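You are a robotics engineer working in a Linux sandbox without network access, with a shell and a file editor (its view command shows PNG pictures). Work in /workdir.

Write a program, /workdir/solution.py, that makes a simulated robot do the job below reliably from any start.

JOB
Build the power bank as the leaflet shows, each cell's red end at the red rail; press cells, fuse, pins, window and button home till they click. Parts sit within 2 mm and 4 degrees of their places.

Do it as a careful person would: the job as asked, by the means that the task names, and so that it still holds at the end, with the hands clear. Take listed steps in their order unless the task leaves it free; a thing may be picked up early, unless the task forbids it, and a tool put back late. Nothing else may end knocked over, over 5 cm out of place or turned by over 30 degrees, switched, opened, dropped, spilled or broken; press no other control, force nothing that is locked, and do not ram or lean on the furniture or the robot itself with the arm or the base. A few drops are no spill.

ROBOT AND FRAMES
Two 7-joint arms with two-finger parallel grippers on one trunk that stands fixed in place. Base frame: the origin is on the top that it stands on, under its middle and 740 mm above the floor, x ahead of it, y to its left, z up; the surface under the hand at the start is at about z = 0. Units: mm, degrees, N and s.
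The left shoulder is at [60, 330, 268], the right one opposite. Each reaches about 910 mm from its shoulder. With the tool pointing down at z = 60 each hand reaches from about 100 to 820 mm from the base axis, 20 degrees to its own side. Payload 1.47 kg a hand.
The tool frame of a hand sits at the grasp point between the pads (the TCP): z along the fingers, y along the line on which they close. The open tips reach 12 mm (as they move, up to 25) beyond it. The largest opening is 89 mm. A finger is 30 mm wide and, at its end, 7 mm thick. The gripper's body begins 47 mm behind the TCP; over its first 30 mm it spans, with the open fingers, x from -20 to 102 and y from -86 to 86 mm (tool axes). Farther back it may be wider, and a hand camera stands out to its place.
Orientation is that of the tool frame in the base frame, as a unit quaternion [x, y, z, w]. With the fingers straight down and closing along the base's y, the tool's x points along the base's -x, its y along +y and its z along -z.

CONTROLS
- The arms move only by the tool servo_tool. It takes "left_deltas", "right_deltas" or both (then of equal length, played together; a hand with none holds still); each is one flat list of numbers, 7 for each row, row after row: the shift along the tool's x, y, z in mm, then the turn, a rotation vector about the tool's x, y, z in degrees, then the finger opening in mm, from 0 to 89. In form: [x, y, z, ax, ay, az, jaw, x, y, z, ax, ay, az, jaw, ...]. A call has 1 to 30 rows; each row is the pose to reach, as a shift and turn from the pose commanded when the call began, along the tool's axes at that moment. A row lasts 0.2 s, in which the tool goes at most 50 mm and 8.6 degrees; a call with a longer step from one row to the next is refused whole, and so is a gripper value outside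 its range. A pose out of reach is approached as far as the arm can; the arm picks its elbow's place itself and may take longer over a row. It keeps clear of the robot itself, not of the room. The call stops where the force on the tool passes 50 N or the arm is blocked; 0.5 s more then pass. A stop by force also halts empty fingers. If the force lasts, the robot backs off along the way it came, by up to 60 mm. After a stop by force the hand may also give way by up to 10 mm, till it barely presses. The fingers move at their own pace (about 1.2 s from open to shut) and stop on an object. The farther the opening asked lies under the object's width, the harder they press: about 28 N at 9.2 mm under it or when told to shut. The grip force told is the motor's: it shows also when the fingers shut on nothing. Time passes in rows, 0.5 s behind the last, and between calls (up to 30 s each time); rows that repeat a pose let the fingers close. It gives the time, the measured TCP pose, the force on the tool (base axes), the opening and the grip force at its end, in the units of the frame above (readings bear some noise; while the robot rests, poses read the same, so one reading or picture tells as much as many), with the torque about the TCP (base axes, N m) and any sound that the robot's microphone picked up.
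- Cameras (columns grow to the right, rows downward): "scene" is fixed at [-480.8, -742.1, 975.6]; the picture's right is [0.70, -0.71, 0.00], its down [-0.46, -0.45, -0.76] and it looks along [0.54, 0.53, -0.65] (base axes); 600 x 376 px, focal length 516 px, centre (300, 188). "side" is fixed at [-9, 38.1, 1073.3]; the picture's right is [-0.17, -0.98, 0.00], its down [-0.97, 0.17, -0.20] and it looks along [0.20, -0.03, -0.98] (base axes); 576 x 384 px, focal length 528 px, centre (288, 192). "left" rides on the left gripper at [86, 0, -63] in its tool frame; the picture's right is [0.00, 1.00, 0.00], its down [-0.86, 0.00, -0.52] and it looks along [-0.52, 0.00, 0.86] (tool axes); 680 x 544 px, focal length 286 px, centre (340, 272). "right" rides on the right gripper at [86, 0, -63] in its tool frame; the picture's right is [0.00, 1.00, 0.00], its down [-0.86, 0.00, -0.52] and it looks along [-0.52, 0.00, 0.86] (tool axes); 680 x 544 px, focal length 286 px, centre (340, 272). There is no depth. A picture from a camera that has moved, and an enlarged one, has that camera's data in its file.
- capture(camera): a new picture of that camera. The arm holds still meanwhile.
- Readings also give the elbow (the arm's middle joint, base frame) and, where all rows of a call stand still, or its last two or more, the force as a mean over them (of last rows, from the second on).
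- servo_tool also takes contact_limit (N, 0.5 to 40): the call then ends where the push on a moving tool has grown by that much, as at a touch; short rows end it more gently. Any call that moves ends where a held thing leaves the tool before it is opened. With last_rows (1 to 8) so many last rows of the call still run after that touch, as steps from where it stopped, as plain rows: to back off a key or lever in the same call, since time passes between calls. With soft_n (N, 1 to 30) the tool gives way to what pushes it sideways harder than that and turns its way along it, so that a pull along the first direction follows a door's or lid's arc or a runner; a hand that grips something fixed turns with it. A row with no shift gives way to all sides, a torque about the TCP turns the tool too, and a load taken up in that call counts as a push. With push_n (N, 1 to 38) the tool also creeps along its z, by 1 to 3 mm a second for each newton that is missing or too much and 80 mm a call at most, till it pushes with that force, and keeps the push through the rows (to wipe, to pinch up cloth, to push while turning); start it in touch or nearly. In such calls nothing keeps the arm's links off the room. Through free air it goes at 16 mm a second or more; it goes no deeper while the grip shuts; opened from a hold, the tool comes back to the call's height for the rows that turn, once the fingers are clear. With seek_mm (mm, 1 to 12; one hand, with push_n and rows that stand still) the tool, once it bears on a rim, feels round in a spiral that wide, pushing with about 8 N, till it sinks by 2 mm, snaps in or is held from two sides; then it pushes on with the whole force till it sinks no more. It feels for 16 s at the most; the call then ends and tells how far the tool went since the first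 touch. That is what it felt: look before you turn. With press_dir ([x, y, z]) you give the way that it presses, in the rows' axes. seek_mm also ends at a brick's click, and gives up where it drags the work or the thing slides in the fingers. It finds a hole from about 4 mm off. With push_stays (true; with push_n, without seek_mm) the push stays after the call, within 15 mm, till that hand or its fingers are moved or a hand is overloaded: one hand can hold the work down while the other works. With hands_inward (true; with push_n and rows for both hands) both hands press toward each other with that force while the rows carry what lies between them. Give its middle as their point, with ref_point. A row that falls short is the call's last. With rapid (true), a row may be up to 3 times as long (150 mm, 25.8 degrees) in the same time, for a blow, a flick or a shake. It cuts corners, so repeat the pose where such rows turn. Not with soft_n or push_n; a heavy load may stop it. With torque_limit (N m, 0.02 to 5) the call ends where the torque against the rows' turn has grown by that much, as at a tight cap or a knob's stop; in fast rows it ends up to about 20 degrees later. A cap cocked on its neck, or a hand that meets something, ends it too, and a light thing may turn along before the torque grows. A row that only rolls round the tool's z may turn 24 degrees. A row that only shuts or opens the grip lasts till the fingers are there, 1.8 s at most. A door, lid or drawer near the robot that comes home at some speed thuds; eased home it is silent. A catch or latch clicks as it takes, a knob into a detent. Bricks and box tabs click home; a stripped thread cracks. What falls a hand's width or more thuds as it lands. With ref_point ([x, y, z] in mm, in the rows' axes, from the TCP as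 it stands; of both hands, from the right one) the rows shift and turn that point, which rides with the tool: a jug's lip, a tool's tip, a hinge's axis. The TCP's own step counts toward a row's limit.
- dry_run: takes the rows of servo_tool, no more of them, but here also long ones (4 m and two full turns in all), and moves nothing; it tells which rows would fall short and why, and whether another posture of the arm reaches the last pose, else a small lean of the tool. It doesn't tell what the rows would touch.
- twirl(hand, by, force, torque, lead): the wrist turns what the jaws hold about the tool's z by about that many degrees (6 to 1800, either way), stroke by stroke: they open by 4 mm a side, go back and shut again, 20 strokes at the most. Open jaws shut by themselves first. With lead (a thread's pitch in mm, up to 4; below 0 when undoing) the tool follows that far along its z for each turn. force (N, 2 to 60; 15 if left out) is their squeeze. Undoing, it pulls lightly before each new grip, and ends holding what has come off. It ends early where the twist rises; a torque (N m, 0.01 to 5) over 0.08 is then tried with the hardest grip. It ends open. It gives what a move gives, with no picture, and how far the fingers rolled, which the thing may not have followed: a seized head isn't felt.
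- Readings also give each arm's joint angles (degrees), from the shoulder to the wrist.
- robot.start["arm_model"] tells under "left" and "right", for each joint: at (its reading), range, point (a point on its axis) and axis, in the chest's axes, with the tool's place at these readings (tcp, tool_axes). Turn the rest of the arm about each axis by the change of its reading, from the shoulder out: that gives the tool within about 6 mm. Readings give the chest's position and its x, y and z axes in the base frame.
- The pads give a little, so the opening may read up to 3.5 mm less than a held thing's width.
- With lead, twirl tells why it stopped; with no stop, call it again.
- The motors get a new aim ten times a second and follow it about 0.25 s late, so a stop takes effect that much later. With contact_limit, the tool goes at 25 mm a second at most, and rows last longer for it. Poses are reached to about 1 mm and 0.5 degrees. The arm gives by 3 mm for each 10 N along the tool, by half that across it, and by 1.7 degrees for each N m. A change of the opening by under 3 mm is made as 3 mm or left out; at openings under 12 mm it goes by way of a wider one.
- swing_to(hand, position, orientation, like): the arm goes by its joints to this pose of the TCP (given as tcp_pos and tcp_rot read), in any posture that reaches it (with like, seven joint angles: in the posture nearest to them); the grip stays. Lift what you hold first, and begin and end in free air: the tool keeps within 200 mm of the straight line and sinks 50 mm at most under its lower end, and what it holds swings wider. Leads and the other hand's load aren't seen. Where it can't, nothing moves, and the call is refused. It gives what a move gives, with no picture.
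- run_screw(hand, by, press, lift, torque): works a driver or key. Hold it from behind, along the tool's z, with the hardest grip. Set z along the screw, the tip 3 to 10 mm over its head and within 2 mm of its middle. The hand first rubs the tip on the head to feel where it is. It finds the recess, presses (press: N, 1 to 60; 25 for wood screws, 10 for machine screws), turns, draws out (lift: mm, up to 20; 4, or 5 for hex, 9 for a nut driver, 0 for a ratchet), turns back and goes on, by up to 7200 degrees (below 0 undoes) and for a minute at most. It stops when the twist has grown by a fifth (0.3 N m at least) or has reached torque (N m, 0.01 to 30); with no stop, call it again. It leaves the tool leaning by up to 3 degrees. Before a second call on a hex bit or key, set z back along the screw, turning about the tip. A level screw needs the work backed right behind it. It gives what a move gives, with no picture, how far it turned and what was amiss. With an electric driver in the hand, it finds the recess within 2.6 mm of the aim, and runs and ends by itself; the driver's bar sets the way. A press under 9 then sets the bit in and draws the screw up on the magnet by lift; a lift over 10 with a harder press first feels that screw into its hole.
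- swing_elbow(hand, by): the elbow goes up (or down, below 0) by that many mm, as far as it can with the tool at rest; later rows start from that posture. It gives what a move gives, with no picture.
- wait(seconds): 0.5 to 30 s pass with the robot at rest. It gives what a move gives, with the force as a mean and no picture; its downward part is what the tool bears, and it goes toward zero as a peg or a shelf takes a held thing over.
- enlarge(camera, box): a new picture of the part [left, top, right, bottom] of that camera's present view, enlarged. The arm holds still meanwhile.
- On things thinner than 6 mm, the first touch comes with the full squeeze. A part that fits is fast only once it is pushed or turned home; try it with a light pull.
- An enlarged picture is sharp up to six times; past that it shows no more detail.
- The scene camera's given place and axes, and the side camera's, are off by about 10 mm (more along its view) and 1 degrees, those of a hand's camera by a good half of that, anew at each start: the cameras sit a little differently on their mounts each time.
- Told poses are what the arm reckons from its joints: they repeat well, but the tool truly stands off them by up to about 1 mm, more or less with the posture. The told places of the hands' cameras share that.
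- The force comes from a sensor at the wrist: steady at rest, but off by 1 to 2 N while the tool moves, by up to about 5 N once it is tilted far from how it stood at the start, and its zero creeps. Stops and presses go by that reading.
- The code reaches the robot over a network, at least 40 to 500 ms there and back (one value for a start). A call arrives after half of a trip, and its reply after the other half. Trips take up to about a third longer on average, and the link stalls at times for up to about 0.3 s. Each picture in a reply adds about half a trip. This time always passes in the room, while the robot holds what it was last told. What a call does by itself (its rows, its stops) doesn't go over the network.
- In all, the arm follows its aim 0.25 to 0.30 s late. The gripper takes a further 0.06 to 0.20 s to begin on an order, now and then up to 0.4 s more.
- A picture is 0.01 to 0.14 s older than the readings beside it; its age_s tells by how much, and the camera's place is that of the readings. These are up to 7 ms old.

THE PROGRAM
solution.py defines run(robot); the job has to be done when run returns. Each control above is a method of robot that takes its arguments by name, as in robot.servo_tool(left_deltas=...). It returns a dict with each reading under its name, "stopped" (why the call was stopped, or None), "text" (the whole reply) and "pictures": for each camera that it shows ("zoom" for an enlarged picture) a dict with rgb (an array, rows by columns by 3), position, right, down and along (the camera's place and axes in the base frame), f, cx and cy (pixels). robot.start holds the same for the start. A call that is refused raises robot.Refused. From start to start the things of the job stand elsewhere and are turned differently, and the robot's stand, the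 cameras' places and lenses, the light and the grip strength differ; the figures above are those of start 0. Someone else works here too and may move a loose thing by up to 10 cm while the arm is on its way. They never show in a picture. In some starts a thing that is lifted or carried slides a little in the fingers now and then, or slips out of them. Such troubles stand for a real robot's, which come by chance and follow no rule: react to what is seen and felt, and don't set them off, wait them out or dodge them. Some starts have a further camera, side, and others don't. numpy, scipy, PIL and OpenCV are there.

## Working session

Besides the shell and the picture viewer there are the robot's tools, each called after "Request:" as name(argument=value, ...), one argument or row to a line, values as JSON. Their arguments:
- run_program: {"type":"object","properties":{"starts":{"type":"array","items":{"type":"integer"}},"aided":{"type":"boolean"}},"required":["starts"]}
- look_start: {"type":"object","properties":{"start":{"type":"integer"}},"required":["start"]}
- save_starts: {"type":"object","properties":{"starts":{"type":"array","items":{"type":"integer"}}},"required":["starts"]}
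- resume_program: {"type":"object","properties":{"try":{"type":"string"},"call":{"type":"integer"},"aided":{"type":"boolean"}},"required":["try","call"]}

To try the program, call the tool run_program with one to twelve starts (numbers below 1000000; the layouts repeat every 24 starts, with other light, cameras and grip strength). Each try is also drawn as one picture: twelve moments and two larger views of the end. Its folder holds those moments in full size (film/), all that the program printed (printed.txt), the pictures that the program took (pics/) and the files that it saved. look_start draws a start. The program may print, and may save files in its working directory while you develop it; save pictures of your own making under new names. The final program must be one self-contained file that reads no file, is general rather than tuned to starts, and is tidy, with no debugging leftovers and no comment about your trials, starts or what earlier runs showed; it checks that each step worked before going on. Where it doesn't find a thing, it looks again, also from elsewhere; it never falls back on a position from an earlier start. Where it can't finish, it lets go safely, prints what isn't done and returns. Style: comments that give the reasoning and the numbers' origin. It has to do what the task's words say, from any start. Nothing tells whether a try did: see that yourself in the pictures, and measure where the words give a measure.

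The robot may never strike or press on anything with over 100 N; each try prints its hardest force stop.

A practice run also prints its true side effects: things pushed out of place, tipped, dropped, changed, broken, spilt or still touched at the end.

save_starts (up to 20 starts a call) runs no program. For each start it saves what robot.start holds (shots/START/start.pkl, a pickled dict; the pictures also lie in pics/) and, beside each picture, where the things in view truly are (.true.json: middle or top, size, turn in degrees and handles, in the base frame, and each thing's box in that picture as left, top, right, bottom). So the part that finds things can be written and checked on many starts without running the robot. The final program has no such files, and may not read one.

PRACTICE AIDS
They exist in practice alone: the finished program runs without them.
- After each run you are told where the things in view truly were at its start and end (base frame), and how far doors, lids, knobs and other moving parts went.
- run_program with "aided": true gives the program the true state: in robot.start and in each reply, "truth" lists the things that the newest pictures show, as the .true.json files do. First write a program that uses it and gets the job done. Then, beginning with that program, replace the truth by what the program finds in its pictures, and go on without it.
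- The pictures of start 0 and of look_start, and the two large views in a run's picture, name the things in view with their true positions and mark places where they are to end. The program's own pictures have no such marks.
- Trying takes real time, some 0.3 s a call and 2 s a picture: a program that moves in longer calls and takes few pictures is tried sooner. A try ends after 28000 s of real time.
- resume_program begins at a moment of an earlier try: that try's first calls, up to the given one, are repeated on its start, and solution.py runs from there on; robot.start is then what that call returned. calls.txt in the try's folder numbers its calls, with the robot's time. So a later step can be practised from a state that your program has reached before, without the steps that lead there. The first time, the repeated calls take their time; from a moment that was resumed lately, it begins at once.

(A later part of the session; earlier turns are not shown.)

```bash
cd /workdir; for s in 143 144 113 118 51 146; do echo "== $s"; grep -E "pad offset|^slide|FAILED|Traceback|SLIPPED" runs/052_start$s/log.txt | cut -c1-170; done; ls runs/052_start143 | head -30
```

```text
== 143
SLIPPED the right hand has lost its part 162
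FAILED the right hand missed the fuse 273
pad offset 0.91 [2.9  0.1  1.65] left [-16.93 -19.18 237.05] p121
slide -2.9 missed -0.29 [ 0.5  1.9 -0.3]
slide -2.9 missed -0.29 [ 0.5  1.9 -0.3]
slide -2.9 missed -0.29 [ 0.5  1.9 -0.3]
pad offset 0.9 [2.05 0.01 1.14] left [ -14.78 -100.17  192.39] p123
slide -2.05 missed -0.46 [ 0.3  1.8 -0.4]
slide -2.05 missed -0.38 [ 0.3  1.6 -0.3]
slide -2.05 missed 0.87 [ 0.5  1.4 -0.1]
pad offset 0.92 [ 2.67 -0.04  1.12] left [ -13.39 -101.63  192.08] p125
slide -2.67 missed -0.59 [-0.8  1.4 -0.4]
slide -2.67 missed 0.3 [-0.7  1.5 -0.3]
slide -2.67 missed 0.3 [-0.7  1.5 -0.3]
pad offset 0.93 [-0.5  -0.31  1.01] left [ -16.18 -101.45  193.06] p127
pad offset 0.94 [-1.35 -0.33  0.99] left [-17.07 -60.78 193.15] p128
slide 1.35 missed 0.56 [-0.4  1.3 -0.4]
slide 1.35 missed 0.56 [-0.5  1.3 -0.5]
slide 1.35 missed -0.74 [-0.5  1.2 -0.7]
pad offset 0.89 [-0.38  0.17  0.99] left [-16.54 -61.92 193.17] p130
SLIPPED the left hand has lost its part 825
pad offset 0.9 [-0.54 -0.29  1.01] left [ -16.42 -101.4   193.53] p138
pad offset 0.93 [-0.36  0.16  0.97] left [-16.84 -60.78 193.52] p139
SLIPPED the lid has slid in the fingers 871
pad offset 0.89 [-0.6  -0.25  1.48] left [-17.28 -18.76 236.91] p146
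pad offset 0.92 [-0.33  0.27  1.47] left [-16.69  20.96 235.34] p147
== 144
SLIPPED the fuse has slid in the fingers 250
SLIPPED the fuse has slid in the fingers 289
pad offset 0.89 [2.55 0.04 1.25] left [ -5.78 -66.69 217.14] p125
slide -2.55 missed 0.1 [ 0.7 -0.1  1.2]
slide -2.55 missed 0.1 [ 0.7 -0.1  1.2]
slide -2.55 missed 0.1 [ 0.7 -0.1  1.2]
pad offset 0.96 [-0.03  0.29  1.5 ] left [-13.69 -22.22 236.27] p127
pad offset 0.97 [-0.86  0.03  1.22] left [-13.01  18.37 235.66] p128
slide 0.86 missed -0.42 [ 0.7 -0.7  0.8]
slide 0.86 missed 0.66 [ 0.4 -0.6  1. ]
slide 0.86 missed -0.53 [ 0.5 -0.3  1. ]
pad offset 0.97 [-0.73 -0.12  1.17] left [-14.3   19.57 236.21] p130
== 113
FAILED the fingers met something at the fuse 215
SLIPPED the pad has slid in the fingers 630
pad offset 0.89 [ 1.34 -0.59  1.31] left [-15.25 -99.19 193.47] p121
slide -1.34 missed -0.54 [-0.1  0.2 -0.3]
slide -1.34 missed 0.45 [-0.3  0.1 -0.1]
slide -1.34 missed 0.45 [-0.4  0.1 -0.1]
pad offset 0.79 [-0.32 -0.4   1.19] left [-28.   -62.83 218.02] p123
pad offset 0.83 [-2.43 -0.2   1.07] left [-28.07 -23.03 217.86] p124
slide 2.43 missed 0.31 [-0.5  0.1  0.2]
slide 2.43 missed 0.38 [-0.5  0.   0.2]
slide 2.43 missed -0.01 [-0.7  0.2  0.1]
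pad offset 0.91 [ 0.09 -0.08  1.43] left [-16.14  19.65 237.46] p126
== 118
FAILED the fingers met something at the fuse 205
SLIPPED the fuse has slid in the fingers 300
FAILED the fingers met something at the cell 386
pad offset 0.91 [2.12 0.14 0.92] left [-12.67 -20.44 234.48] p131
slide -2.12 missed 0.18 [ 1.4 -0.4 -0.4]
slide -2.12 missed 0.18 [ 1.4 -0.4 -0.4]
slide -2.12 missed 0.18 [ 1.4 -0.4 -0.4]
pad offset 0.86 [-0.28 -0.19  0.86] left [-14.47 -20.31 235.71] p133
pad offset 0.87 [-2.1   0.29  0.94] left [-13.93  20.14 236.29] p134
slide 2.1 missed 0.9 [ 0.5 -1.   0.6]
slide 2.1 missed -0.23 [-0.2 -1.2  0.5]
slide 2.1 missed -0.23 [-0.2 -1.2  0.5]
pad offset 0.71 [-0.6   0.21  0.63] right [ -6.99  64.13 218.01] p136
== 51
FAILED no cell is to be seen 436
pad offset 0.92 [2.6  0.52 1.43] left [-18.41 -20.35 235.83] p104
slide -2.6 missed 0.31 [ 0.3 -1.5  0.4]
slide -2.6 missed 0.31 [ 0.3 -1.5 -0.2]
slide -2.6 missed 0.31 [ 0.2 -1.3 -0.1]
pad offset 0.96 [2.28 0.8  0.95] right [ -3.14  26.77 217.63] p106
slide -2.28 missed -0.78 [ 0.3 -1.5 -0.7]
slide -2.28 missed 0.6 [ 0.5  0.3 -0.7]
slide -2.28 missed 0.19 [ 0.2  0.1 -0.6]
pad offset 0.9 [1.39 0.42 1.04] right [-15.52 -66.31 217.8 ] p108
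slide -1.39 missed -0.18 [ 0.3 -0.3 -0.5]
slide -1.39 missed -0.18 [ 0.3 -0.3 -0.5]
slide -1.39 missed -0.18 [ 0.3 -0.3 -0.5]
pad offset 0.94 [0.34 0.21 0.84] right [-16.58  61.89 192.21] p110
pad offset 0.92 [-1.81 -0.49  0.77] right [-16.78 102.05 192.72] p111
slide 1.81 missed -0.27 [ 1.1  0.8 -0.4]
slide 1.81 missed -0.27 [ 1.1  0.8 -0.4]
slide 1.81 missed -0.27 [ 1.1  0.8 -0.4]
pad offset 0.96 [ 0.1  -0.06  1.49] left [-17.62  19.98 237.06] p113
== 146
pad offset 0.95 [ 4.04 -0.83  0.99] left [-16.83 -25.25 235.84] p102
slide -4.04 missed 0.02 [-0.4 -0.3  0.3]
slide -4.04 missed 0.02 [-0.4 -0.3  0.3]
slide -4.04 missed 0.02 [-0.4 -0.3  0.3]
pad offset 0.91 [ 1.95 -0.6   0.73] right [-11.35  64.35 191.19] p104
slide -1.95 missed -0.69 [ 0.  -0.9 -0.1]
slide -1.95 missed 0.05 [ 0.  -1.8  0.4]
slide -1.95 missed 0.05 [ 0.  -1.8  0.4]
pad offset 0.9 [ 1.86 -0.64  0.76] right [ -17.54 -104.79  191.05] p106
slide -1.86 missed -0.34 [ 0.3 -1.5 -0.1]
slide -1.86 missed 0.34 [-1.  -0.7  0. ]
slide -1.86 missed 0.34 [-0.7 -0.1 -0.2]
pad offset 0.9 [ 1.88 -0.52  0.71] right [ -15.53 -104.6   191.25] p108
slide -1.88 missed -1.01 [-0.2 -1.   0. ]
slide -1.88 missed 0.2 [-0.1 -0.9  0.1]
slide -1.88 missed 0.2 [-0.1 -0.9  0.1]
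FAILED the pad does not come to its place 654
pad offset 0.93 [-1.19 -0.48  0.6 ] left [-18.76 104.93 191.46] p122
slide 1.19 missed -0.01 [0.  0.  0.7]
slide 1.19 missed -0.01 [0.  0.  0.7]
slide 1.19 missed -0.01 [0.  0.  0.7]
pad offset 0.89 [0.1  0.09 0.69] left [-26.57 -28.01 218.03] p124
pad offset 0.9 [-3.08 -0.49  0.63] left [-28.46 -69.04 215.32] p125
slide 3.08 missed 0.1 [0.4 0.3 0.8]
slide 3.08 missed 0.1 [0.4 0.3 0.8]
slide 3.08 missed 0.1 [0.4 0.3 0.8]
pad offset 0.9 [ 0.43 -0.46  0.53] left [-27.73 -69.71 216.56] p127
calls.txt
ck0.pkl
ck1.pkl
ck10.pkl
ck11.pkl
ck12.pkl
ck2.pkl
ck3.pkl
ck4.pkl
ck5.pkl
ck6.pkl
ck7.pkl
ck8.pkl
ck9.pkl
fall_p031.pkl
fall_p134.pkl
film
film.png
log.txt
p001_r_.pkl
p001_r_.png
p002_r_.pkl
p002_r_.png
p003_r_.pkl
p003_r_.png
p004_r_.pkl
p004_r_.png
p005_l_.pkl
p005_l_.png
p006_l_.pkl
```

```bash
cd /workdir; for s in 146 143 51; do echo "== $s"; awk '/pad offset/{f=1} f' runs/052_start$s/log.txt | grep -vE "^(home|case|plan)" | cut -c1-200 | head -52; done
```

```text
== 146
pad offset 0.95 [ 4.04 -0.83  0.99] left [-16.83 -25.25 235.84] p102
grasp right 12.0 [ 8.15  0.   25.63] [-0.26  0.   -0.97]  foot [207.28]
hover pad 0.94 [ 0.37 -0.02  0.04  0.16  0.01 -0.01] lean 15.0 p103
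approach [-0.26  0.07 -0.35] #597 963.9 right [190.1, -51.4, 57.9] F [-0.4, 0.5, 0.1] gap 18.5 0.0 
approach [ 0.08 -0.12 -0.33] #598 965.4 right [190.0, -53.4, 49.1] F [-0.2, 0.5, 0.2] gap 18.5 0.1 
closed #599 967.2 right [190.1, -53.5, 49.1] F [-0.1, 0.4, 0.3] gap 10.8 12.3 
slide -4.04 missed 0.02 [-0.4 -0.3  0.3]
slide -4.04 missed 0.02 [-0.4 -0.3  0.3]
slide -4.04 missed 0.02 [-0.4 -0.3  0.3]
let go #601 969.2 right [190.4, -48.8, 49.6] F [0.0, 0.3, 0.0] gap 18.0 0.0 
   dry right ok
pad offset 0.91 [ 1.95 -0.6   0.73] right [-11.35  64.35 191.19] p104
grasp right 12.0 [11.15  0.   24.13] [-0.26  0.   -0.97]  foot [208.63]
hover pad 0.92 [ 0.08  0.36  0.48 -0.02 -0.    0.07] lean 15.0 p105
approach [-0.5  -0.29  0.22] #612 989.0 right [189.8, -50.1, 56.9] F [-0.5, 0.5, 0.1] gap 18.5 0.2 
approach [-0.18  0.49  0.15] #613 990.3 right [190.6, -52.1, 48.2] F [-0.4, 0.4, 0.2] gap 18.5 0.2 
closed #614 992.1 right [189.9, -51.5, 48.1] F [-0.5, 0.3, 0.1] gap 10.8 11.8 
slide -1.95 missed -0.69 [ 0.  -0.9 -0.1]
slide -1.95 missed 0.05 [ 0.  -1.8  0.4]
slide -1.95 missed 0.05 [ 0.  -1.8  0.4]
let go #617 994.9 right [190.2, -49.4, 48.9] F [-0.4, 0.3, -0.1] gap 18.0 0.1 
   dry right ok
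pad offset 0.9 [ 1.86 -0.64  0.76] right [ -17.54 -104.79  191.05] p106
   dry right ok
grasp right 12.0 [ 8.15  0.   25.63] [-0.26  0.   -0.97]  foot [208.05]
hover pad 0.92 [0.29 0.18 0.21 0.08 0.01 0.17] lean 15.0 p107
approach [ 0.05  0.12 -0.03] #629 1012.7 right [189.6, -44.3, 57.4] F [-0.2, 0.3, 0.1] gap 17.6 0.1 
approach [-0.27  0.05 -0.25] #630 1014.2 right [189.7, -46.9, 49.0] F [-0.2, 0.4, 0.0] gap 17.6 0.0 
closed #631 1015.5 right [189.7, -46.9, 49.0] F [-0.2, 0.4, 0.2] gap 10.8 11.7 
slide -1.86 missed -0.34 [ 0.3 -1.5 -0.1]
slide -1.86 missed 0.34 [-1.  -0.7  0. ]
slide -1.86 missed 0.34 [-0.7 -0.1 -0.2]
let go #636 1020.2 right [189.9, -44.7, 49.6] F [-0.2, 0.4, -0.2] gap 18.0 0.1 
   dry right ok
pad offset 0.9 [ 1.88 -0.52  0.71] right [ -15.53 -104.6   191.25] p108
   dry right ok
grasp right 12.0 [ 8.15  0.   25.63] [-0.26  0.   -0.97]  foot [206.67]
hover pad 0.92 [ 0.42  1.54  0.6  -0.16  0.01  0.15] lean 15.0 p109
approach [-0.64  0.47 -0.04] #648 1038.2 right [190.4, -41.4, 58.0] F [-0.1, 0.7, 0.1] gap 18.5 0.1 
approach [ 0.43 -0.3  -0.12] #649 1039.7 right [189.8, -42.7, 49.1] F [-0.2, 0.3, 0.9] gap 18.0 0.0 
closed #650 1041.0 right [189.7, -42.7, 49.1] F [-0.4, 0.5, 0.3] gap 11.2 6.0 
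slide -1.88 missed -1.01 [-0.2 -1.   0. ]
slide -1.88 missed 0.2 [-0.1 -0.9  0.1]
slide -1.88 missed 0.2 [-0.1 -0.9  0.1]
let go #653 1043.7 right [190.1, -40.5, 49.9] F [-0.2, 0.2, -0.1] gap 17.6 0.1 
Looking again, as the pad does not come to its place.
FAILED the pad does not come to its place 654
   dry right ok
settle pad 2 [np.float64(0.98), np.float64(0.16), np.float64(0.35), np.float64(0.4)]
inspect pad 0.98 [190.74 -39.98  25.53] [190.83 -41.34  24.31] up [0.   0.01 1.  ]
grasp left 12.0 [13.85  0.   24.13] [-0.26 -0.   -0.97]  foot [134.17]
hover pad 0.95 [-0.05 -1.44  0.63  0.16  0.01 -0.03] lean 15.0 p116
== 143
pad offset 0.91 [2.9  0.1  1.65] left [-16.93 -19.18 237.05] p121
grasp left 12.0 [ 8.15  0.   25.63] [-0.26  0.   -0.97]  foot [82.87]
hover pad 0.93 [-1.33 -0.97  0.6   0.1  -0.18  0.02] lean 15.0 p122
approach [0.12 0.4  0.61] #742 1213.9 left [185.1, -112.3, 57.4] F [-0.6, 1.1, -0.3] gap 17.6 0.1 
approach [-0.13 -0.17 -0.03] #743 1215.3 left [187.5, -111.5, 49.4] F [-0.5, 1.1, -0.4] gap 17.6 0.1 
closed #744 1216.7 left [187.5, -111.3, 49.3] F [-0.5, 1.1, -0.3] gap 11.2 4.7 
slide -2.9 missed -0.29 [ 0.5  1.9 -0.3]
slide -2.9 missed -0.29 [ 0.5  1.9 -0.3]
slide -2.9 missed -0.29 [ 0.5  1.9 -0.3]
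let go #746 1218.8 left [185.1, -113.0, 50.2] F [-0.6, 1.2, -0.3] gap 18.0 0.0 
pad offset 0.9 [2.05 0.01 1.14] left [ -14.78 -100.17  192.39] p123
grasp left 12.0 [ 8.15  0.   25.63] [-0.26  0.   -0.97]  foot [80.73]
hover pad 0.92 [-1.56 -0.77  0.67  0.12 -0.21  0.08] lean 15.0 p124
approach [-0.06  0.06 -0.41] #756 1237.7 left [182.9, -114.5, 58.4] F [-0.5, 1.2, -0.3] gap 17.6 0.0 
approach [0.37 0.31 0.11] #757 1239.2 left [184.5, -113.1, 49.1] F [-0.7, 1.1, -0.3] gap 17.6 0.0 
closed #758 1240.4 left [184.5, -113.1, 49.1] F [-0.6, 1.1, -0.3] gap 11.2 5.4 
slide -2.05 missed -0.46 [ 0.3  1.8 -0.4]
slide -2.05 missed -0.38 [ 0.3  1.6 -0.3]
slide -2.05 missed 0.87 [ 0.5  1.4 -0.1]
let go #763 1245.4 left [182.7, -114.6, 49.9] F [-0.7, 1.2, -0.5] gap 18.0 0.0 
pad offset 0.92 [ 2.67 -0.04  1.12] left [ -13.39 -101.63  192.08] p125
grasp left 12.0 [ 8.15  0.   25.63] [-0.26  0.   -0.97]  foot [79.84]
hover pad 0.92 [-1.63 -0.8   0.72  0.13 -0.23  0.09] lean 15.0 p126
approach [ 0.44  0.23 -0.21] #773 1264.8 left [180.9, -115.8, 58.3] F [-0.8, 1.2, -0.4] gap 18.0 0.1 
approach [ 0.03 -0.31  0.23] #774 1266.4 left [183.6, -114.7, 49.3] F [-0.8, 1.4, -0.4] gap 18.0 0.2 
closed #775 1267.8 left [183.5, -114.9, 49.3] F [-0.8, 1.5, -0.3] gap 10.8 7.7 
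slide -2.67 missed -0.59 [-0.8  1.4 -0.4]
slide -2.67 missed 0.3 [-0.7  1.5 -0.3]
slide -2.67 missed 0.3 [-0.7  1.5 -0.3]
let go #778 1271.1 left [181.1, -116.7, 50.2] F [-0.6, 1.4, -0.4] gap 17.6 0.0 
pad offset 0.93 [-0.5  -0.31  1.01] left [ -16.18 -101.45  193.06] p127
pad offset 0.94 [-1.35 -0.33  0.99] left [-17.07 -60.78 193.15] p128
grasp left 12.0 [11.15  0.   24.13] [-0.26 -0.   -0.97]  foot [158.85]
hover pad 0.93 [ 0.19  0.31  0.24  0.01 -0.03  0.05] lean 15.0 p129
approach [0.06 0.06 0.07] #790 1292.0 left [158.2, -83.5, 56.9] F [-0.5, 1.4, -0.6] gap 18.4 0.0 
approach [ 0.18 -0.14 -0.06] #791 1293.4 left [156.2, -84.4, 48.3] F [-0.4, 1.3, -0.7] gap 18.4 0.0 
closed #792 1294.5 left [156.2, -84.3, 48.3] F [-0.3, 1.4, -0.4] gap 11.2 5.8 
slide 1.35 missed 0.56 [-0.4  1.3 -0.4]
slide 1.35 missed 0.56 [-0.5  1.3 -0.5]
slide 1.35 missed -0.74 [-0.5  1.2 -0.7]
let go #797 1299.5 left [156.8, -83.7, 48.2] F [-0.5, 1.5, -0.5] gap 17.6 0.1 
   dry left ok
pad offset 0.89 [-0.38  0.17  0.99] left [-16.54 -61.92 193.17] p130
settle lid 2 [np.float64(0.81), np.float64(0.88), np.float64(0.88), np.float64(0.88)]
inspect lid 0.88 [ 309.66 -311.66   17.42] [ 309.82 -311.21   16.82] up [-0.  0.  1.]
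grasp left 13.0 [ 1.   0.  44.2] [ 0. -0. -1.]  foot [106.03]
hover lid 0.88 [-0.04 -0.7  -0.05 -0.02  0.04 -0.21] lean 0.0 p133
approach [ 0.09  0.69 -0.48] #821 1342.4 left [309.1, -311.0, 56.8] F [-0.8, 1.3, -0.4] gap 18.4 0.1 
approach [-0.01 -0.31 -0.58] #822 1344.0 left [310.1, -310.9, 47.9] F [-0.7, 1.2, -0.5] gap 18.4 0.0 
closed #823 1345.6 left [309.9, -310.9, 47.7] F [-0.6, 1.2, -0.6] gap 14.0 28.5 
   !! 825 servo_tool [] stopped in row 3 (left hand): the held thing left the tool; the commanded pose is now the measured one
Looking again, as the left hand has lost its part.
== 51
pad offset 0.92 [2.6  0.52 1.43] left [-18.41 -20.35 235.83] p104
grasp right 12.0 [ 8.15  0.   24.13] [-0.26  0.   -0.97]  foot [213.66]
hover pad 0.93 [ 0.11  1.26  0.39 -0.07  0.02 -0.04] lean 15.0 p105
approach [-0.16 -0.17 -0.39] #596 913.9 right [177.2, -40.8, 57.8] F [0.6, -0.1, -0.3] gap 17.7 0.1 ['head pan, tilt: [-5.4, 66.0]']
approach [-0.62  0.27  0.05] #597 915.3 right [176.9, -43.7, 48.8] F [0.9, -0.1, -0.5] gap 17.7 0.1 ['head pan, tilt: [-5.4, 66.0]']
closed #598 916.5 right [176.8, -43.6, 48.8] F [0.5, 0.0, -0.5] gap 10.9 9.5 ['head pan, tilt: [-5.4, 66.0]']
slide -2.6 missed 0.31 [ 0.3 -1.5  0.4]
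slide -2.6 missed 0.31 [ 0.3 -1.5 -0.2]
slide -2.6 missed 0.31 [ 0.2 -1.3 -0.1]
let go #603 920.8 right [177.4, -41.1, 49.0] F [0.5, -0.1, -0.8] gap 18.4 0.2 ['head pan, tilt: [-5.4, 66.0]']
   dry right ok
pad offset 0.96 [2.28 0.8  0.95] right [ -3.14  26.77 217.63] p106
grasp right 12.0 [ 9.65  0.   24.13] [-0.26  0.   -0.97]  foot [213.5]
hover pad 0.92 [ 0.27  1.77  0.37 -0.1   0.02  0.03] lean 15.0 p107
approach [-0.33  0.23  0.32] #614 939.4 right [177.4, -40.5, 56.8] F [0.4, 0.3, -0.5] gap 18.0 0.1 ['head pan, tilt: [-5.4, 66.0]']
approach [ 0.23  0.48 -0.13] #615 940.5 right [177.2, -42.2, 48.4] F [0.2, 0.0, -0.4] gap 18.0 0.1 ['head pan, tilt: [-5.4, 66.0]']
closed #616 941.6 right [177.1, -42.2, 48.4] F [0.3, 0.0, -0.6] gap 11.2 5.7 ['head pan, tilt: [-5.4, 66.0]']
slide -2.28 missed -0.78 [ 0.3 -1.5 -0.7]
slide -2.28 missed 0.6 [ 0.5  0.3 -0.7]
slide -2.28 missed 0.19 [ 0.2  0.1 -0.6]
let go #620 945.0 right [177.3, -39.8, 48.9] F [0.3, 0.2, -0.6] gap 17.7 0.0 ['head pan, tilt: [-5.4, 66.0]']
   dry right ok
pad offset 0.9 [1.39 0.42 1.04] right [-15.52 -66.31 217.8 ] p108
grasp right 12.0 [11.15  0.   24.13] [-0.26  0.   -0.97]  foot [211.49]
hover pad 0.91 [ 0.37  1.31  0.76 -0.18  0.05  0.02] lean 15.0 p109
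approach [0.13 0.33 0.05] #631 962.6 right [177.2, -39.0, 57.7] F [0.4, -0.1, -0.4] gap 17.7 0.1 ['head pan, tilt: [-5.4, 66.0]']
approach [ 0.08 -0.41 -0.55] #632 963.8 right [176.0, -41.0, 49.6] F [0.6, 0.2, -0.5] gap 17.7 0.0 ['head pan, tilt: [-5.4, 66.0]']
closed #633 965.0 right [176.0, -41.2, 49.3] F [0.4, -0.1, -0.3] gap 10.9 11.2 ['head pan, tilt: [-5.4, 66.0]']
slide -1.39 missed -0.18 [ 0.3 -0.3 -0.5]
slide -1.39 missed -0.18 [ 0.3 -0.3 -0.5]
slide -1.39 missed -0.18 [ 0.3 -0.3 -0.5]
let go #635 966.9 right [177.1, -39.9, 50.1] F [0.7, -0.4, -0.3] gap 18.0 0.1 ['head pan, tilt: [-5.4, 66.0]']
   dry right ok
pad offset 0.94 [0.34 0.21 0.84] right [-16.58  61.89 192.21] p110
pad offset 0.92 [-1.81 -0.49  0.77] right [-16.78 102.05 192.72] p111
grasp left 12.0 [-9.65  0.   24.13] [ 0.26 -0.   -0.97]  foot [178.73]
hover pad 0.88 [ 0.88  1.07 -0.09  0.08 -0.02  0.12] lean 15.0 p112
approach [0.74 0.17 0.57] #652 993.0 left [217.2, -42.5, 56.1] F [0.8, 0.7, -0.3] gap 17.7 0.1 ['head pan, tilt: [-5.4, 66.0]']
approach [-0.26 -0.25  0.83] #653 994.2 left [217.2, -41.0, 46.9] F [1.0, 0.7, -0.4] gap 17.7 0.1 ['head pan, tilt: [-5.4, 66.0]']
closed #654 995.2 left [217.3, -40.9, 46.9] F [0.9, 0.6, -0.2] gap 10.9 10.1 ['head pan, tilt: [-5.4, 66.0]']
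slide 1.81 missed -0.27 [ 1.1  0.8 -0.4]
slide 1.81 missed -0.27 [ 1.1  0.8 -0.4]
slide 1.81 missed -0.27 [ 1.1  0.8 -0.4]
let go #656 997.2 left [217.2, -43.0, 48.0] F [1.0, 0.9, -0.3] gap 18.4 0.0 ['head pan, tilt: [-5.4, 66.0]']
pad offset 0.96 [ 0.1  -0.06  1.49] left [-17.62  19.98 237.06] p113
settle lid 2 [np.float64(0.84), np.float64(0.89), np.float64(0.89), np.float64(0.89)]
inspect lid 0.89 [ 309.88 -312.02   17.11] [ 309.45 -312.28   17.15] up [0. 0. 1.]
grasp right 13.0 [-1.   0.  44.2] [ 0.  0. -1.]  foot [105.76]
hover lid 0.9 [ 0.26  0.15  0.23  0.11 -0.04 -0.06] lean 0.0 p116
approach [-0.28 -0.34 -0.38] #674 1024.5 right [309.3, -311.5, 57.3] F [0.4, 0.4, -0.6] gap 19.2 0.1 ['head pan, tilt: [-5.4, 66.0]']
approach [ 0.11  0.15 -0.47] #675 1025.9 right [309.8, -311.1, 48.4] F [0.4, 0.1, -0.4] gap 19.2 0.0 ['head pan, tilt: [-5.4, 66.0]']
closed #676 1027.1 right [309.8, -311.0, 48.4] F [-0.2, 0.2, -0.4] gap 13.9 28.1 ['head pan, tilt: [-5.4, 66.0]']
```

```bash
cd /workdir; sed -n 245,570p dev/job.py
```

```text
        for angle in range(0, 360, 30):
            steps = np.arange(0, 37, 4)[:, None] * turn(EZ, angle)[:, 0]
            if by_foot and (unit(steps[1]) @ unit(part.place - foot) < -0.2 or steps[-1, 1] > max(385 - part.place[1], 1)):
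                continue
            room = gaps(skin + steps[:, None] + 0.7 * EZ, walls, 25)
            steps = steps[np.logical_and.accumulate((room > np.minimum(room[:, :1], 0.5) - 0.8).all(axis=0))]
            if len(steps) <= 3:
                continue
            found = [(rests, *stroke) for rests, starts in ((True, on_top), (False, pushings(part, angle, things, self.random)))
                     for stroke in self.strokes(part, rests, *starts, steps)]
            for k in {stroke[1] for stroke in found}:
                T = shift(*steps[k]) @ part.T
                after = self.outlook(part, T, PUT_DOWN) + 25 - room[:, k].min() + 2 * max(125 - np.linalg.norm(foot - T[:3, 3]), 0)
                after += 0.1 * k - 0.3 * steps[k] @ unit((300, 100, 0) - part.place) + self.random.uniform(0, 5 * part.misses)
                options += [(cost + after, hand, rests, run) for rests, end, cost, hand, run in found if end == k]
        return sorted(options, key=lambda option: option[0])

    def drag(self, part, options):
        """Move a part that no grasp gets at into the open."""
        TAG[0] = 'drag_' + part.name  #DEV
        for _, hand, rests, run in options[:8]:
            with contextlib.suppress(NoWay):
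                hand.other.park()
                hand.rise()
                hand.set_jaw(0)
                hand.travel(run)
                break
        else:
            raise NoWay(f'no hand can get at the {part.name}')
        (_, tool, end), before = run, part.place
        print('drag', part.name, hand.name, 'top' if rests else 'push', round(options[0][0]), before, (end - tool)[:3, 3], tool[:3, 2], tool[:3, 0], 'foot', foot_room(np.array([tool, end]), 0))  #DEV
        hand.open_wide([35, 20])
        self.hover(part, hand)
        hand.set_jaw(0)
        tool, move = shift(*part.place - before) @ tool, (end - tool)[:3, 3]
        hand.line(run_to(tool)[0] @ shift(z=3))
        if rests:
            self.approach(hand, shift(z=4) @ tool)
            reached = self.bear_down(hand, shift(z=-3) @ tool, 0)[2, 3] < tool[2, 3] + 3
        else:
            reached = self.approach(hand, tool @ shift(z=-9)) and self.approach(hand, tool, 6, step=3)
        if not reached:
            raise Failed(f'the fingers met something at the {part.name}')
        hand.line(shift(*move - 1.2 * rests * EZ) @ hand.aim, step=2, contact_limit=7)       # 1.2 mm of give press with 4 N
        self.note('dragged', hand)  #DEV
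        part.put(shift(*(hand.T - tool)[:2, 3]) @ part.T)
        if not rests:
            hand.line(shift(*-4 * unit(move)) @ hand.aim)
        hand.lift(10, step=5)

    def check_hold(self, part, pic):
        """Set right where the part is in the fingers. It may have slid along the pads or turned between them; one picture
        can't place it well after that, so it counts as slipped if a pose farther off is clearly better."""
        hand, tool = part.hand, part.hand.T
        if not holds(hand, self.width):
            raise Slipped(f'the {part.name} has turned in the fingers')

        def judged(T, mm, degrees):
            return part.judge(T, [pic], stiffness((mm, 0.1, mm), (0.4, degrees, 0.4), tool), (), (1.5, 1, 0.6, 0.5))

        told_truth(self, part, TAG[0])  #DEV
        merit, T = judged(part.T, 1.5 if part.name in ('pin', 'button') else 0.4, 1)       # a round head tells its distance well
        pivot = tool @ shift(z=tip_reach(self.width) - 5)
        poses = [pivot @ spin(EY, a) @ inv(pivot) @ part.T for a in np.linspace(-1, 1, 13) * min(30, 900 / part.radius)]
        slides = lattice(10, 1) @ tool[:3, [0, 2, 1]].T
        other, slid = max((judged(T, 1.5, 4) for _, T in match(part.solids, poses, [pic], slides, 0.8)[:4]), key=lambda f: f[0])
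        print('hold', part.name, round(merit, 2), (offset_of(inv(tool) @ T, part.local) * (1, 1, 1, 57, 57, 57))[::2 if 0 else 1][[0, 2, 4]], 'or', round(other, 2), (offset_of(inv(tool) @ slid, part.local) * (1, 1, 1, 57, 57, 57))[[0, 2, 4]], 'gap', hand.gap, pic.name[:4])  #DEV
        if other > merit + 0.3:
            part.put(slid, hand)
            hand.load = spheres_round(part)
            raise Slipped(f'the {part.name} has slid in the fingers')
        if part.stains(T, [pic], ()) > 0.25:
            raise Failed(f'the {part.name} is held the wrong way round')
        part.put(T, hand)

    # ---- from hand to hand

    def meetings(self, part):
        """Poses of the part in the air, midway between the arms, at which its holder and the other hand could both have it."""
        side, ahead = part.hand.chain.side, part.local[2, :3]                              # ahead: the giver's z on the part
        half = np.degrees(np.arccos(np.clip(-ahead[2], -1, 1))) / 2
        across, middle = unit(ahead + EZ), unit(ahead - EZ) if half < 80 else EX
        pair = np.column_stack([np.cross(across, middle), across, middle])
        pitches = (0, -20, 20) if half < 80 else range(0, 360, 45)
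        return [pose(turn(EZ, yaw) @ turn(EY, pitch) @ np.diag([side, -side, -1]) @ pair.T, (x, y, z))
                for x, y, z in ((300, 0, 110), (330, 0, 190)) for yaw in (0, -25, 25) for pitch in pitches]

    def hand_over(self, part, width, local):
        """Pass the part to the other hand, which takes it by this grasp."""
        giver, taker = part.hand, part.hand.other
        TAG[0] = 'give_' + part.name  #DEV
        taker.park()
        taker.set_jaw(opening(width) + PEEK)
        poses = self.meetings(part)
        efforts = self.efforts(giver, [[T @ inv(part.local)] for T in poses], floor=CLUTTER_TOP)
        runs = [[T @ inv(local) @ shift(z=-back) for back in (60, 0)] for T in poses]
        efforts += self.efforts(taker, runs, floor=CLUTTER_TOP, other=False)
        if np.isinf(efforts.min()):
            raise NoWay('the hands cannot meet')
        giver.travel([poses[efforts.argmin()] @ inv(part.local)])
        self.check_hold(part, giver.picture(around(apply(part.T, part.points), 12)))
        taker.travel([part.T @ inv(local) @ shift(z=-back) for back in (60, 25, 0)], near=True)
        # The giver's fingers are large and well known: they show the taker's camera how the two arms' reckonings differ.
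        # That holds across its view; along it, their size in the picture tells less than the arms do.
        tips = [s.placed(inv(part.local)) for s in fingers(round(giver.gap, 1))]
        T, pics = part.T, []
        for back in (60, 22):
            taker.line(T @ inv(local) @ shift(z=-back))
            pics.append(taker.picture(around(apply(T, part.points), 22)))
            pics[-1].screens.pop()
            if len(pics) == 1:
                T = match(part.solids + tips, [T], pics, lattice(8, 1.6) @ pics[0].T[:3, :3].T, 1.5)[0][1]
            view = frame(pics[-1].T[:3, 0], part.place - pics[-1].eye)
            T, share = fit(part.solids + tips, T, pics, stiffness((1.5, 1.5, 0.03), 0.5, view), middle=part.T)
            print('meet', round(share, 2), offset_of(T, part.T) * (1, 1, 1, 57, 57, 57))  #DEV
        seen, share = fit(part.solids, T, pics, stiffness((0.5, 0.5, 0.8), 1, view), (1.2, 0.8, 0.5), [(tips, T)])
        print('meet part', round(share, 2), offset_of(seen, T) * (1, 1, 1, 57, 57, 57))  #DEV
        if share < 0.25:
            taker.line(taker.aim @ shift(z=-50))
            raise Failed(f'the {part.name} is not seen in the other hand')
        taker.set_jaw(opening(width))
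        before = part.local, self.width
        try:
            if not self.approach(taker, seen @ inv(local), 2, step=5):
                raise Failed('the hands met too early')
            part.put(seen)
            self.close_on(part, taker, width, local)
        except Failed:
            part.hand, (part.local, self.width) = giver, before
            taker.line(taker.aim @ shift(z=-60))
            raise
        giver.load = []
        giver.set_jaw(before[1] + 16)
        giver.line(giver.aim @ shift(z=-70))
        self.note('given', taker)  #DEV

    def clearings(self, part):
        """The three spots, on the table or in a tray, that have the most room round them and are handy for both arms."""
        spots = lattice(400, 10) + (290, 0, 0)
        spots = spots[np.abs(spots[:, 0] - 290) < 95]
        spots[:, 2] = [self.level_at(spot) for spot in spots]
        room = gaps(spots[:, None] + EZ, self.walls(part), part.radius + 35).min(axis=0)
        merit, found = room - 0.06 * np.linalg.norm(spots - (300, 0, 0), axis=1), []
        for _ in range(3):
            found.append(spots[merit.argmax()])
            merit[np.linalg.norm(spots - found[-1], axis=1) < 70] = -np.inf
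        return found

    def put_down(self, part):
        """Lay a held part down so that it can be taken anew by a better grasp. One that was upside down goes on a flank first."""
        hand, things, walls = part.hand, self.obstacles(part), self.walls(part)
        TAG[0] = 'put_' + part.name  #DEV
        held, ways = Grasps(self.width, part.local[None], np.zeros(1)), []
        spots, ups = self.clearings(part), RESTS.get(part.name, [UP] if self.lay[2] > -0.5 else FLANKS)
        tray, square = self.trays[1], np.eye(3)
        if part is self.lid and tray.local is not None:             # it is so large that it may fit nowhere but in its own tray
            spots, square = [apply(tray.T, LID_REST), *spots], tray.T[:3, :3]
        for spot in spots:
            for up, yaw in [(up, yaw) for up in (*ups, self.lay) for yaw in range(0, 360, 30)]:
                T = pose(square @ turn(EZ, yaw) @ resting(up)) @ shift(*-part.middle)
                T = shift(*spot - EZ * apply(T, part.points)[:, 2].min()) @ T
                room = gaps(apply(T, part.skin)[None] + EZ, walls, 10).min()
                if room > 2 and (found := settings(held, np.eye(4), T, 12, things, 55)):
                    askew = angle_between(T, part.levelled(T, 0)) + capsized(part, up)
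                    ways.append(found._replace(costs=found.costs + 10 - room + askew / 3))
        options = []
        for found in sorted(self.in_reach(hand, ways), key=lambda w: w.costs[0] + self.random.uniform(0, 6))[:30]:
            if len(options) < 8 or min(options)[0] > found.costs[0] + PUT_DOWN:
                rest = part.levelled(found.home, apply(found.home, part.points)[:, 2].min())
                options.append((found.costs[0] + self.outlook(part, rest), len(options), shift(z=found.drops[0] - 0.5) @ found.tools[0]))
        tools = [tool for *_, tool in sorted(options)[:4]]
        print('put down', part.name, len(ways), [(round(float(c)), t[:3, 3].round().tolist()) for c, _, t in sorted(options)[:3]])  #DEV
        plumb = [pose(square @ down(yaw)) for yaw in (90, 270, 0, 180)]    # failing those, it falls the last few mm as it is held
        tools += [shift(*spot + EZ * (2 - hand.lowest(T))) @ T for spot in spots[:2] for T in plumb]
        hand.other.park()
        tool = tools[hand.travel_any([[self.above(hand, tool), tool] for tool in tools])]
        self.approach(hand, tool)
        self.put_downs += 1
        self.let_go(part)

    # ---- into the case

    def above(self, hand, tool):
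        """The pose straight over this one in which the hand and its load clear everything on the table."""
        return shift(z=CLUTTER_TOP + 12 - hand.lowest(tool)) @ tool

    def move_case(self):
        """Slide the case the least way to where a hand can come straight down on all its homes. It turns by 24 degrees at
        most, and keeps off the things round it."""
        case, things = self.case, self.obstacles(self.case)
        self.inspect(case)
        rim = np.vstack([np.linspace(*ends, 50) for ends in box((-104, 104), (-41, 41), (3, 9)).ends])
        goals = [shift(*step) @ case.T @ spin(EZ, angle) for step in lattice(100, 10) for angle in (0, -12, 12, -24, 24)]
        costs = [max(cramped(T) + 20, 0) + 0.1 * distance(T, case.T) + 0.3 * angle_between(T, case.T) for T in goals]
        options = []
        for k in np.argsort(costs)[:250]:
            room = gaps(np.array([apply(between(case.T, goals[k], share), rim) for share in np.linspace(0, 1, 7)]), things, 20).min(axis=0)
            if room.min() > min(room[0], 2) - 0.5 and cramped(goals[k]) < cramped(case.T) - 5:
                options.append((costs[k] + 20 - room[-1], k))
        picks = pickings(case, all_grasps(case), things)
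        for _, k in sorted(options)[:6]:
            plans = []
            for hand in self.rig.arms:
                for pick in self.in_reach(hand, picks):
                    ends = goals[k] @ np.linalg.inv(pick.grasps.local)
                    sums = pick.costs + crowding(ends, pick.grasps.width, things)
                    i = sums.argmin()
                    cost = sums[i] + self.efforts(hand, [[pick.tools[i], ends[i]]], jaw=89)[0]
                    plans += [Plan(cost, hand, pick.grasps.width, pick.grasps.local[i], pick.tools[i], ends[i])] * bool(np.isfinite(cost))
            if plans:
                print('move case', round(cramped(case.T)), round(cramped(goals[k])), (goals[k] - case.T)[:3, 3], round(angle_between(goals[k], case.T)))  #DEV
                self.take(case, sorted(plans, key=lambda plan: plan.cost))
                hand, end = case.hand, goals[k] @ inv(case.local)
                try:
                    hand.servo([shift(z=1.5) @ T for T in hand.steps(hand.aim, end, 5)], contact_limit=15)
                    self.approach(hand, shift(z=-1.5) @ hand.aim)
                finally:
                    self.let_go(case)
                return self.inspect(case)

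    def sight_case(self, pic, near=False):
        """Set the case's pose right by this picture. It is light, and every push shifts it by some mm. A near picture
        shows too little of it to tell more than a fine shift."""
        case, known = self.case, self.known(self.case)
        if near:
            merit, T = case.judge(case.T, [pic], stiffness((0.6, 0.6, 0.3), 0.05), known)
        else:
            poses = [case.T @ spin(EZ, a) for a in (0, -2, 2)]
            starts = case.T, match(case.solids, poses, [pic], lattice(9, 1.5), 1.5, known)[0][1]
            merit, T = max((case.judge(T, [pic], stiffness((3, 3, 0.8), (0.15, 0.15, 2)), known) for T in starts), key=lambda f: f[0])
        print('case', 'near' * near, round(merit, 2), (offset_of(T, case.T) * (1, 1, 1, 57, 57, 57))[[0, 1, 2, 5]], pic.name[:4])  #DEV
        if merit < (0.3 if near else SURE):
            raise Failed('the case is not where it was')
        case.put(T)

    def bear_down(self, hand, goal, force):
        """Lower the hand to the goal, or till a part clicks or pushes back with that force, and ease off there.
        The arm gives sideways under a load, so each step takes back how far it has slid and yields to the drag. At 3 mm
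        for 10 N, a step of 1.5 mm adds 5 N."""
        clicks, idle = self.rig.clicks, hand.read('force')
        self.approach(hand, goal, step=2.5)
        for _ in range(24 if force else 0):
            push, missing = hand.read('force') - idle, (goal - hand.T)[:3, 3]
            print('   push', -missing, push)  #DEV
            if self.rig.clicks > clicks or push[2] > force or missing[2] > -0.7:
                break
            dx, dy, _ = 0.7 * missing + 0.1 * push
            hand.servo([shift(dx, dy, -1.5) @ hand.aim], bearing=True)
        deepest = hand.T
        for _ in range(5):
            push = hand.read('force') - idle
            if push[2] < 3:
                break
            hand.servo([shift(*push * (0.15, 0.15, 0.4)) @ hand.aim], bearing=True)        # the arm's own give
            print('   ease', (hand.T - deepest)[:3, 3], (hand.aim - hand.T)[:3, 3], hand.read('force') - idle)  #DEV
        hand.aim = hand.T
        return deepest

    def pass_posts(self, hand, home):
        """Bring the lid down past the posts at the case's end. Its wall has about 1 mm to spare round them, so it goes by
        their tops farther out; at the other end nothing is so high. It closes in again 8 mm over its seat, as the rails
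        reach up to 6. home: the tool's pose with the lid on its seat."""
        wide = shift(*-BERTH * self.case.T[:3, 0]) @ home
        hand.line(shift(z=FITTINGS['lid'].entry + 2.5) @ wide)
        if self.approach(hand, shift(z=8) @ wide, step=2.5):
            self.approach(hand, shift(z=8) @ home, step=2.5)

    def install(self, part, seat, drop):
        """Carry the part over its home, look at both in one picture, and set it in. If it stops on a rim, it is lifted, looked
        at again and tried a little aside."""
        hand, fitting = part.hand, FITTINGS[part.name]
        TAG[0] = 'set_' + part.name  #DEV

        def tool(height):
            return self.case.T @ shift(z=height) @ seat @ inv(part.local)

        hand.other.park()
        high = self.above(hand, tool(0))
        # The lid would hide the case, so it waits beside it for the first picture.
        aside = self.case.T[:3, 1] * 95 * np.sign(self.case.T[:3, 1] @ (1, hand.chain.side, 0)) * (part.name == 'lid')
        hand.travel_any([[shift(*side * aside) @ high, high, tool(drop)] for side in ((1, -1, 0.5, -0.5) if aside.any() else (0,))])
        pic = hand.picture(around(np.vstack([apply(t.T, t.points) for t in (self.case, part)]), 8))
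        self.check_hold(part, pic)
        self.sight_case(pic)
        hand.line(self.above(hand, tool(0)))
        clicks = self.rig.clicks
        for nudge in NUDGES:
            if not self.approach(hand, tool(fitting.entry + 6)):
                raise Failed(f'the {part.name} met something over the case')
            pic = hand.picture(around(apply(part.T, part.points), 22))
            self.check_hold(part, pic)
            if part.name != 'lid':
                self.sight_case(pic, near=True)
            aside = shift(*self.case.T[:3, :2] @ nudge)
            if part is self.lid:
                self.pass_posts(hand, aside @ tool(0))
            else:
                hand.line(aside @ tool(fitting.entry + 2.5))
            deepest = self.bear_down(hand, aside @ tool(drop if drop else -1), fitting.force)
            over = (inv(self.case.T) @ deepest @ part.local - seat)[:3, 3]
            print('set', part.name, 'nudge', nudge, 'drop', round(drop, 1), 'over', over)  #DEV
            if self.rig.clicks > clicks or over[2] < max(drop + 1.2, fitting.sunk):
                break
            hand.line(shift(z=fitting.entry + 5 - over[2]) @ hand.aim)
        else:
            raise Failed(f'the {part.name} does not go in')
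        self.let_go(part)
        part.clicked = self.rig.clicks > clicks
        self.finish(part, seat, hand)

    def press(self, part, seat, hand):
        """Press the part with the shut finger tips, which stand side by side along the case. Returns the hand that did.
        Push fits take 30 N at most, so one that bears 32 at the height of its home has clicked before, as in a fall."""
        x, y, z = seat[:3, 3]
        outward = 2 * np.sign(x) * (part.name == 'pin')             # the lid's side is higher than the pin
        top = (x + outward, y, z + FITTINGS[part.name].top + tip_reach(0))
        runs = [run_to(self.case.T @ pose(down(yaw), top)) for yaw in (90, -90)]
        efforts = np.array([self.efforts(h, runs, jaw=0) for h in (hand, hand.other)]) + [[0], [20]]
        hand, (high, tool) = (hand, hand.other)[efforts.argmin() // 2], runs[efforts.argmin() % 2]
        hand.other.park()
        hand.set_jaw(0)
        hand.travel([high, tool])
        hand.line(shift(z=FITTINGS[part.name].entry + 5) @ tool)
        clicks = self.rig.clicks
        deepest = self.bear_down(hand, shift(z=-2.5) @ tool, 32)
        part.clicked = self.rig.clicks > clicks or abs(deepest[2, 3] - tool[2, 3]) < 1
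```

```bash
cd /workdir; grep -n -iE "pad|FITTINGS|post" dev/shapes.py dev/grip.py | cut -c1-200; grep -n -A22 "^def pickings" dev/grip.py; grep -n -A25 "^def crowding" dev/grip.py; grep -n -A8 "^def tip_reach" dev/*.py; grep -n -A22 "def line" dev/arm.py
```

```text
dev/shapes.py:22:# Floor, red and black rail, fuse holder, the pockets' walls, shell, ribs, posts, and the + and - signs.
dev/shapes.py:50:PAD = [box((-67, 67), (-6, 6), (0, 4.9)), box((-66.8, 66.8), (-5.8, 5.8), (4.9, 5), 'white', longest=30)]  # its flanks lie in the shade
dev/shapes.py:74:LID_REST = (52, 0, 4)                                               # the lid's own place in that tray, beside the pads' stands
dev/shapes.py:96:    """The fingers at this opening, in the tool frame: pad, plate, rib and the linkage behind them."""
dev/grip.py:5:# A grip is the box between the two pads in the part's frame, the axis along which they close, and a cost.
dev/grip.py:13:FITTINGS = {
dev/grip.py:23:    'pad': Fitting([Grip((-14, 14), (-6, 6), (0, 5), 1, 0)], [shift(-16.55, 20 * a, 21) for a in SIDES], 4, 2.5, 1.5, 0, None),
dev/grip.py:31:ASIDE = [0] + [a * x for x in (3, 6, 7.5, 9, 10.5, 12, 13.2, 14.3, 15.5, 17, 20) for a in SIDES]     # from the pads' middle
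dev/grip.py:33:# Grasps that differ only by a shift of the part between the pads: its poses in the tool frame, and their costs.
dev/grip.py:81:def on_pad(x, z, tip):
dev/grip.py:82:    """How far inside the pads' outline, as fingers gives it, these points of the tool's middle plane lie."""
dev/grip.py:92:    """Points all over the face that lies midway between the pads."""
dev/grip.py:101:    They cost more the shallower they are, the farther off the pads' middle, and the longer the lever of the part's weight."""
dev/grip.py:103:    for grip in FITTINGS[part.name].grips:
dev/grip.py:116:            inside = on_pad(x, z, tip)
dev/grip.py:130:    grips, outside, found = FITTINGS[part.name].grips, part.skin[::len(part.skin) // 400 + 1], []
dev/grip.py:138:        bite = on_pad(u + spots[:, :1], w + spots[:, 1:], 1.2).max(axis=1)
dev/grip.py:140:        inside = on_pad(x + spots[:, :1], z + spots[:, 1:], 1.2)
dev/grip.py:143:        square = (inner_low - low < 1.5) & (high - inner_high < 1.5)                       # else the pads' rims would squirt it out
164:def pickings(part, choice, things):
165-    """The ways to take up a part where it lies, by these grasps. A round part is the same at any turn about its axis."""
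166-    poses = [part.T]
167-    if not part.period:
168-        level = frame(EZ if abs(part.T[2, 2]) < 0.95 else EX, part.T[:3, 2], part.T[:3, 3])
169-        poses = [level @ spin(EZ, a) for a in range(0, 360, 15)]
170-    return [w for grasps in choice for T in ([part.T] if grasps.rough else poses) if (w := way(grasps, T, things))]
171-
172-
173-def settings(grasps, base, seat, drop, things, steepest, per_mm=1.5):
174-    """The way to set a part down at base @ seat by these grasps, or None. Each lets go as low as the fingers allow, from
175-    drop mm at most, at that cost for each mm."""
176-    drops, costs = np.linspace(drop, 0, int(np.ceil(drop / 2)) + 1), []
177-    for height in drops:
178-        found = way(grasps._replace(costs=0 * grasps.costs), base @ shift(z=height) @ seat, things, steepest)
179-        if found is None:
180-            break
181-        costs.append(found.costs + per_mm * height)
182-    if costs:
183-        return Way(grasps, base @ seat @ np.linalg.inv(grasps.local), np.min(costs, axis=0), drops[np.argmin(costs, axis=0)], seat)
184-    return None
185-
186-
68:def crowding(tools, width, things):
69-    """What speaks against the hand closing at each of these poses, among these things on the table."""
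70-    if len(tools) > 200:                                            # in portions, to spare memory
71-        return np.concatenate([crowding(some, width, things) for some in np.array_split(tools, 2)])
72-    points = hand_points(width) @ tools[:, :3, :3].transpose(0, 2, 1) + tools[:, None, :3, 3]
73-    feet = np.min([foot_room(tools @ shift(z=-back), opening(width)) for back in (0, 30, 60)], axis=0)     # on its way down too
74-    cost = tightness(points[..., 2].min(axis=1)) + np.where(feet > 0.5, 0.3 * np.maximum(12 - feet, 0) ** 2, np.inf)
75-    ok = np.isfinite(cost)
76-    if ok.any():
77-        cost[ok] += tightness(gaps(points[ok], things, 3)).sum(axis=0)
78-    return cost
79-
80-
81-def on_pad(x, z, tip):
82-    """How far inside the pads' outline, as fingers gives it, these points of the tool's middle plane lie."""
83-    return np.minimum.reduce([14.7 - np.abs(x), tip - 1.2 - z, (11.8 + tip - np.abs(x) - z) / np.sqrt(2)])
84-
85-
86-def shallowness(bite):
87-    """The cost of a grasp that reaches this far onto the part. One of 8 mm still holds after a slide of a few mm."""
88-    return np.where(bite > 1.6, 2 * np.maximum(5 - bite, 0) ** 2 + np.maximum(8 - bite, 0), np.inf)
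89-
90-
91-def midway(grip):
92-    """Points all over the face that lies midway between the pads."""
93-    bounds = np.array(grip[:3], float)
dev/arm.py:43:def tip_reach(gap):
dev/arm.py-44-    """How far the finger tips reach beyond the TCP: they ride on 55 mm links, from 12 mm when wide open to 25 at most."""
dev/arm.py-45-    return np.sqrt(55.0 ** 2 - (gap / 2 - 9.035) ** 2) - 30.04
dev/arm.py-46-
dev/arm.py-47-
dev/arm.py-48-def foot_room(tools, gap):
dev/arm.py-49-    """How far the hand at each of these poses is from where the robot halts it short of an arm's foot. The hand's
dev/arm.py-50-    outermost spots and the two rounded boxes round a foot are fitted to what dry_run tells, to about 4 mm."""
dev/arm.py-51-    spots = np.array([(x, a * y, z) for a in (-1, 1) for x, y, z in
301:    def line(self, T, jaw=None, step=25.0, **options):
302-        """Go straight to T, by so many mm a row."""
303-        return self.servo(self.steps(self.aim, T, step), jaw, **options)
304-
305-    def set_jaw(self, jaw):
306-        """Move the fingers alone; such a row lasts till they are there."""
307-        return self.servo([self.aim], jaw, bearing=True)
308-
309-    def open_wide(self, jaws=(89, 65, 45)):
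310-        """Open the fingers as far as there is room for them: they hide least from the camera then."""
311-        need = min(5, self.clearance(self.q)[0] - 1)
312-        jaw = next((jaw for jaw in jaws if self.clearance(self.q, jaw=jaw)[0] > need), 0)
313-        if jaw > self.jaw:
314-            self.set_jaw(jaw)
315-
316-    def foresee(self, poses, q=None):
317-        """The postures that servoing through these poses leads to, as far as it gets, and whether it gets through.
318-        The servo moves the joints as little as it can."""
319-        Q, A = ([self.q], self.aim) if q is None else ([q], self.chain.pose_of(q))
320-        for B in poses:
321-            for T in self.steps(A, B, 30):
322-                q, ok = self.chain.solve(T, Q[-1], rounds=8)
323-                if not ok[0] or np.abs(q[0] - Q[-1]).max() > 20:
```

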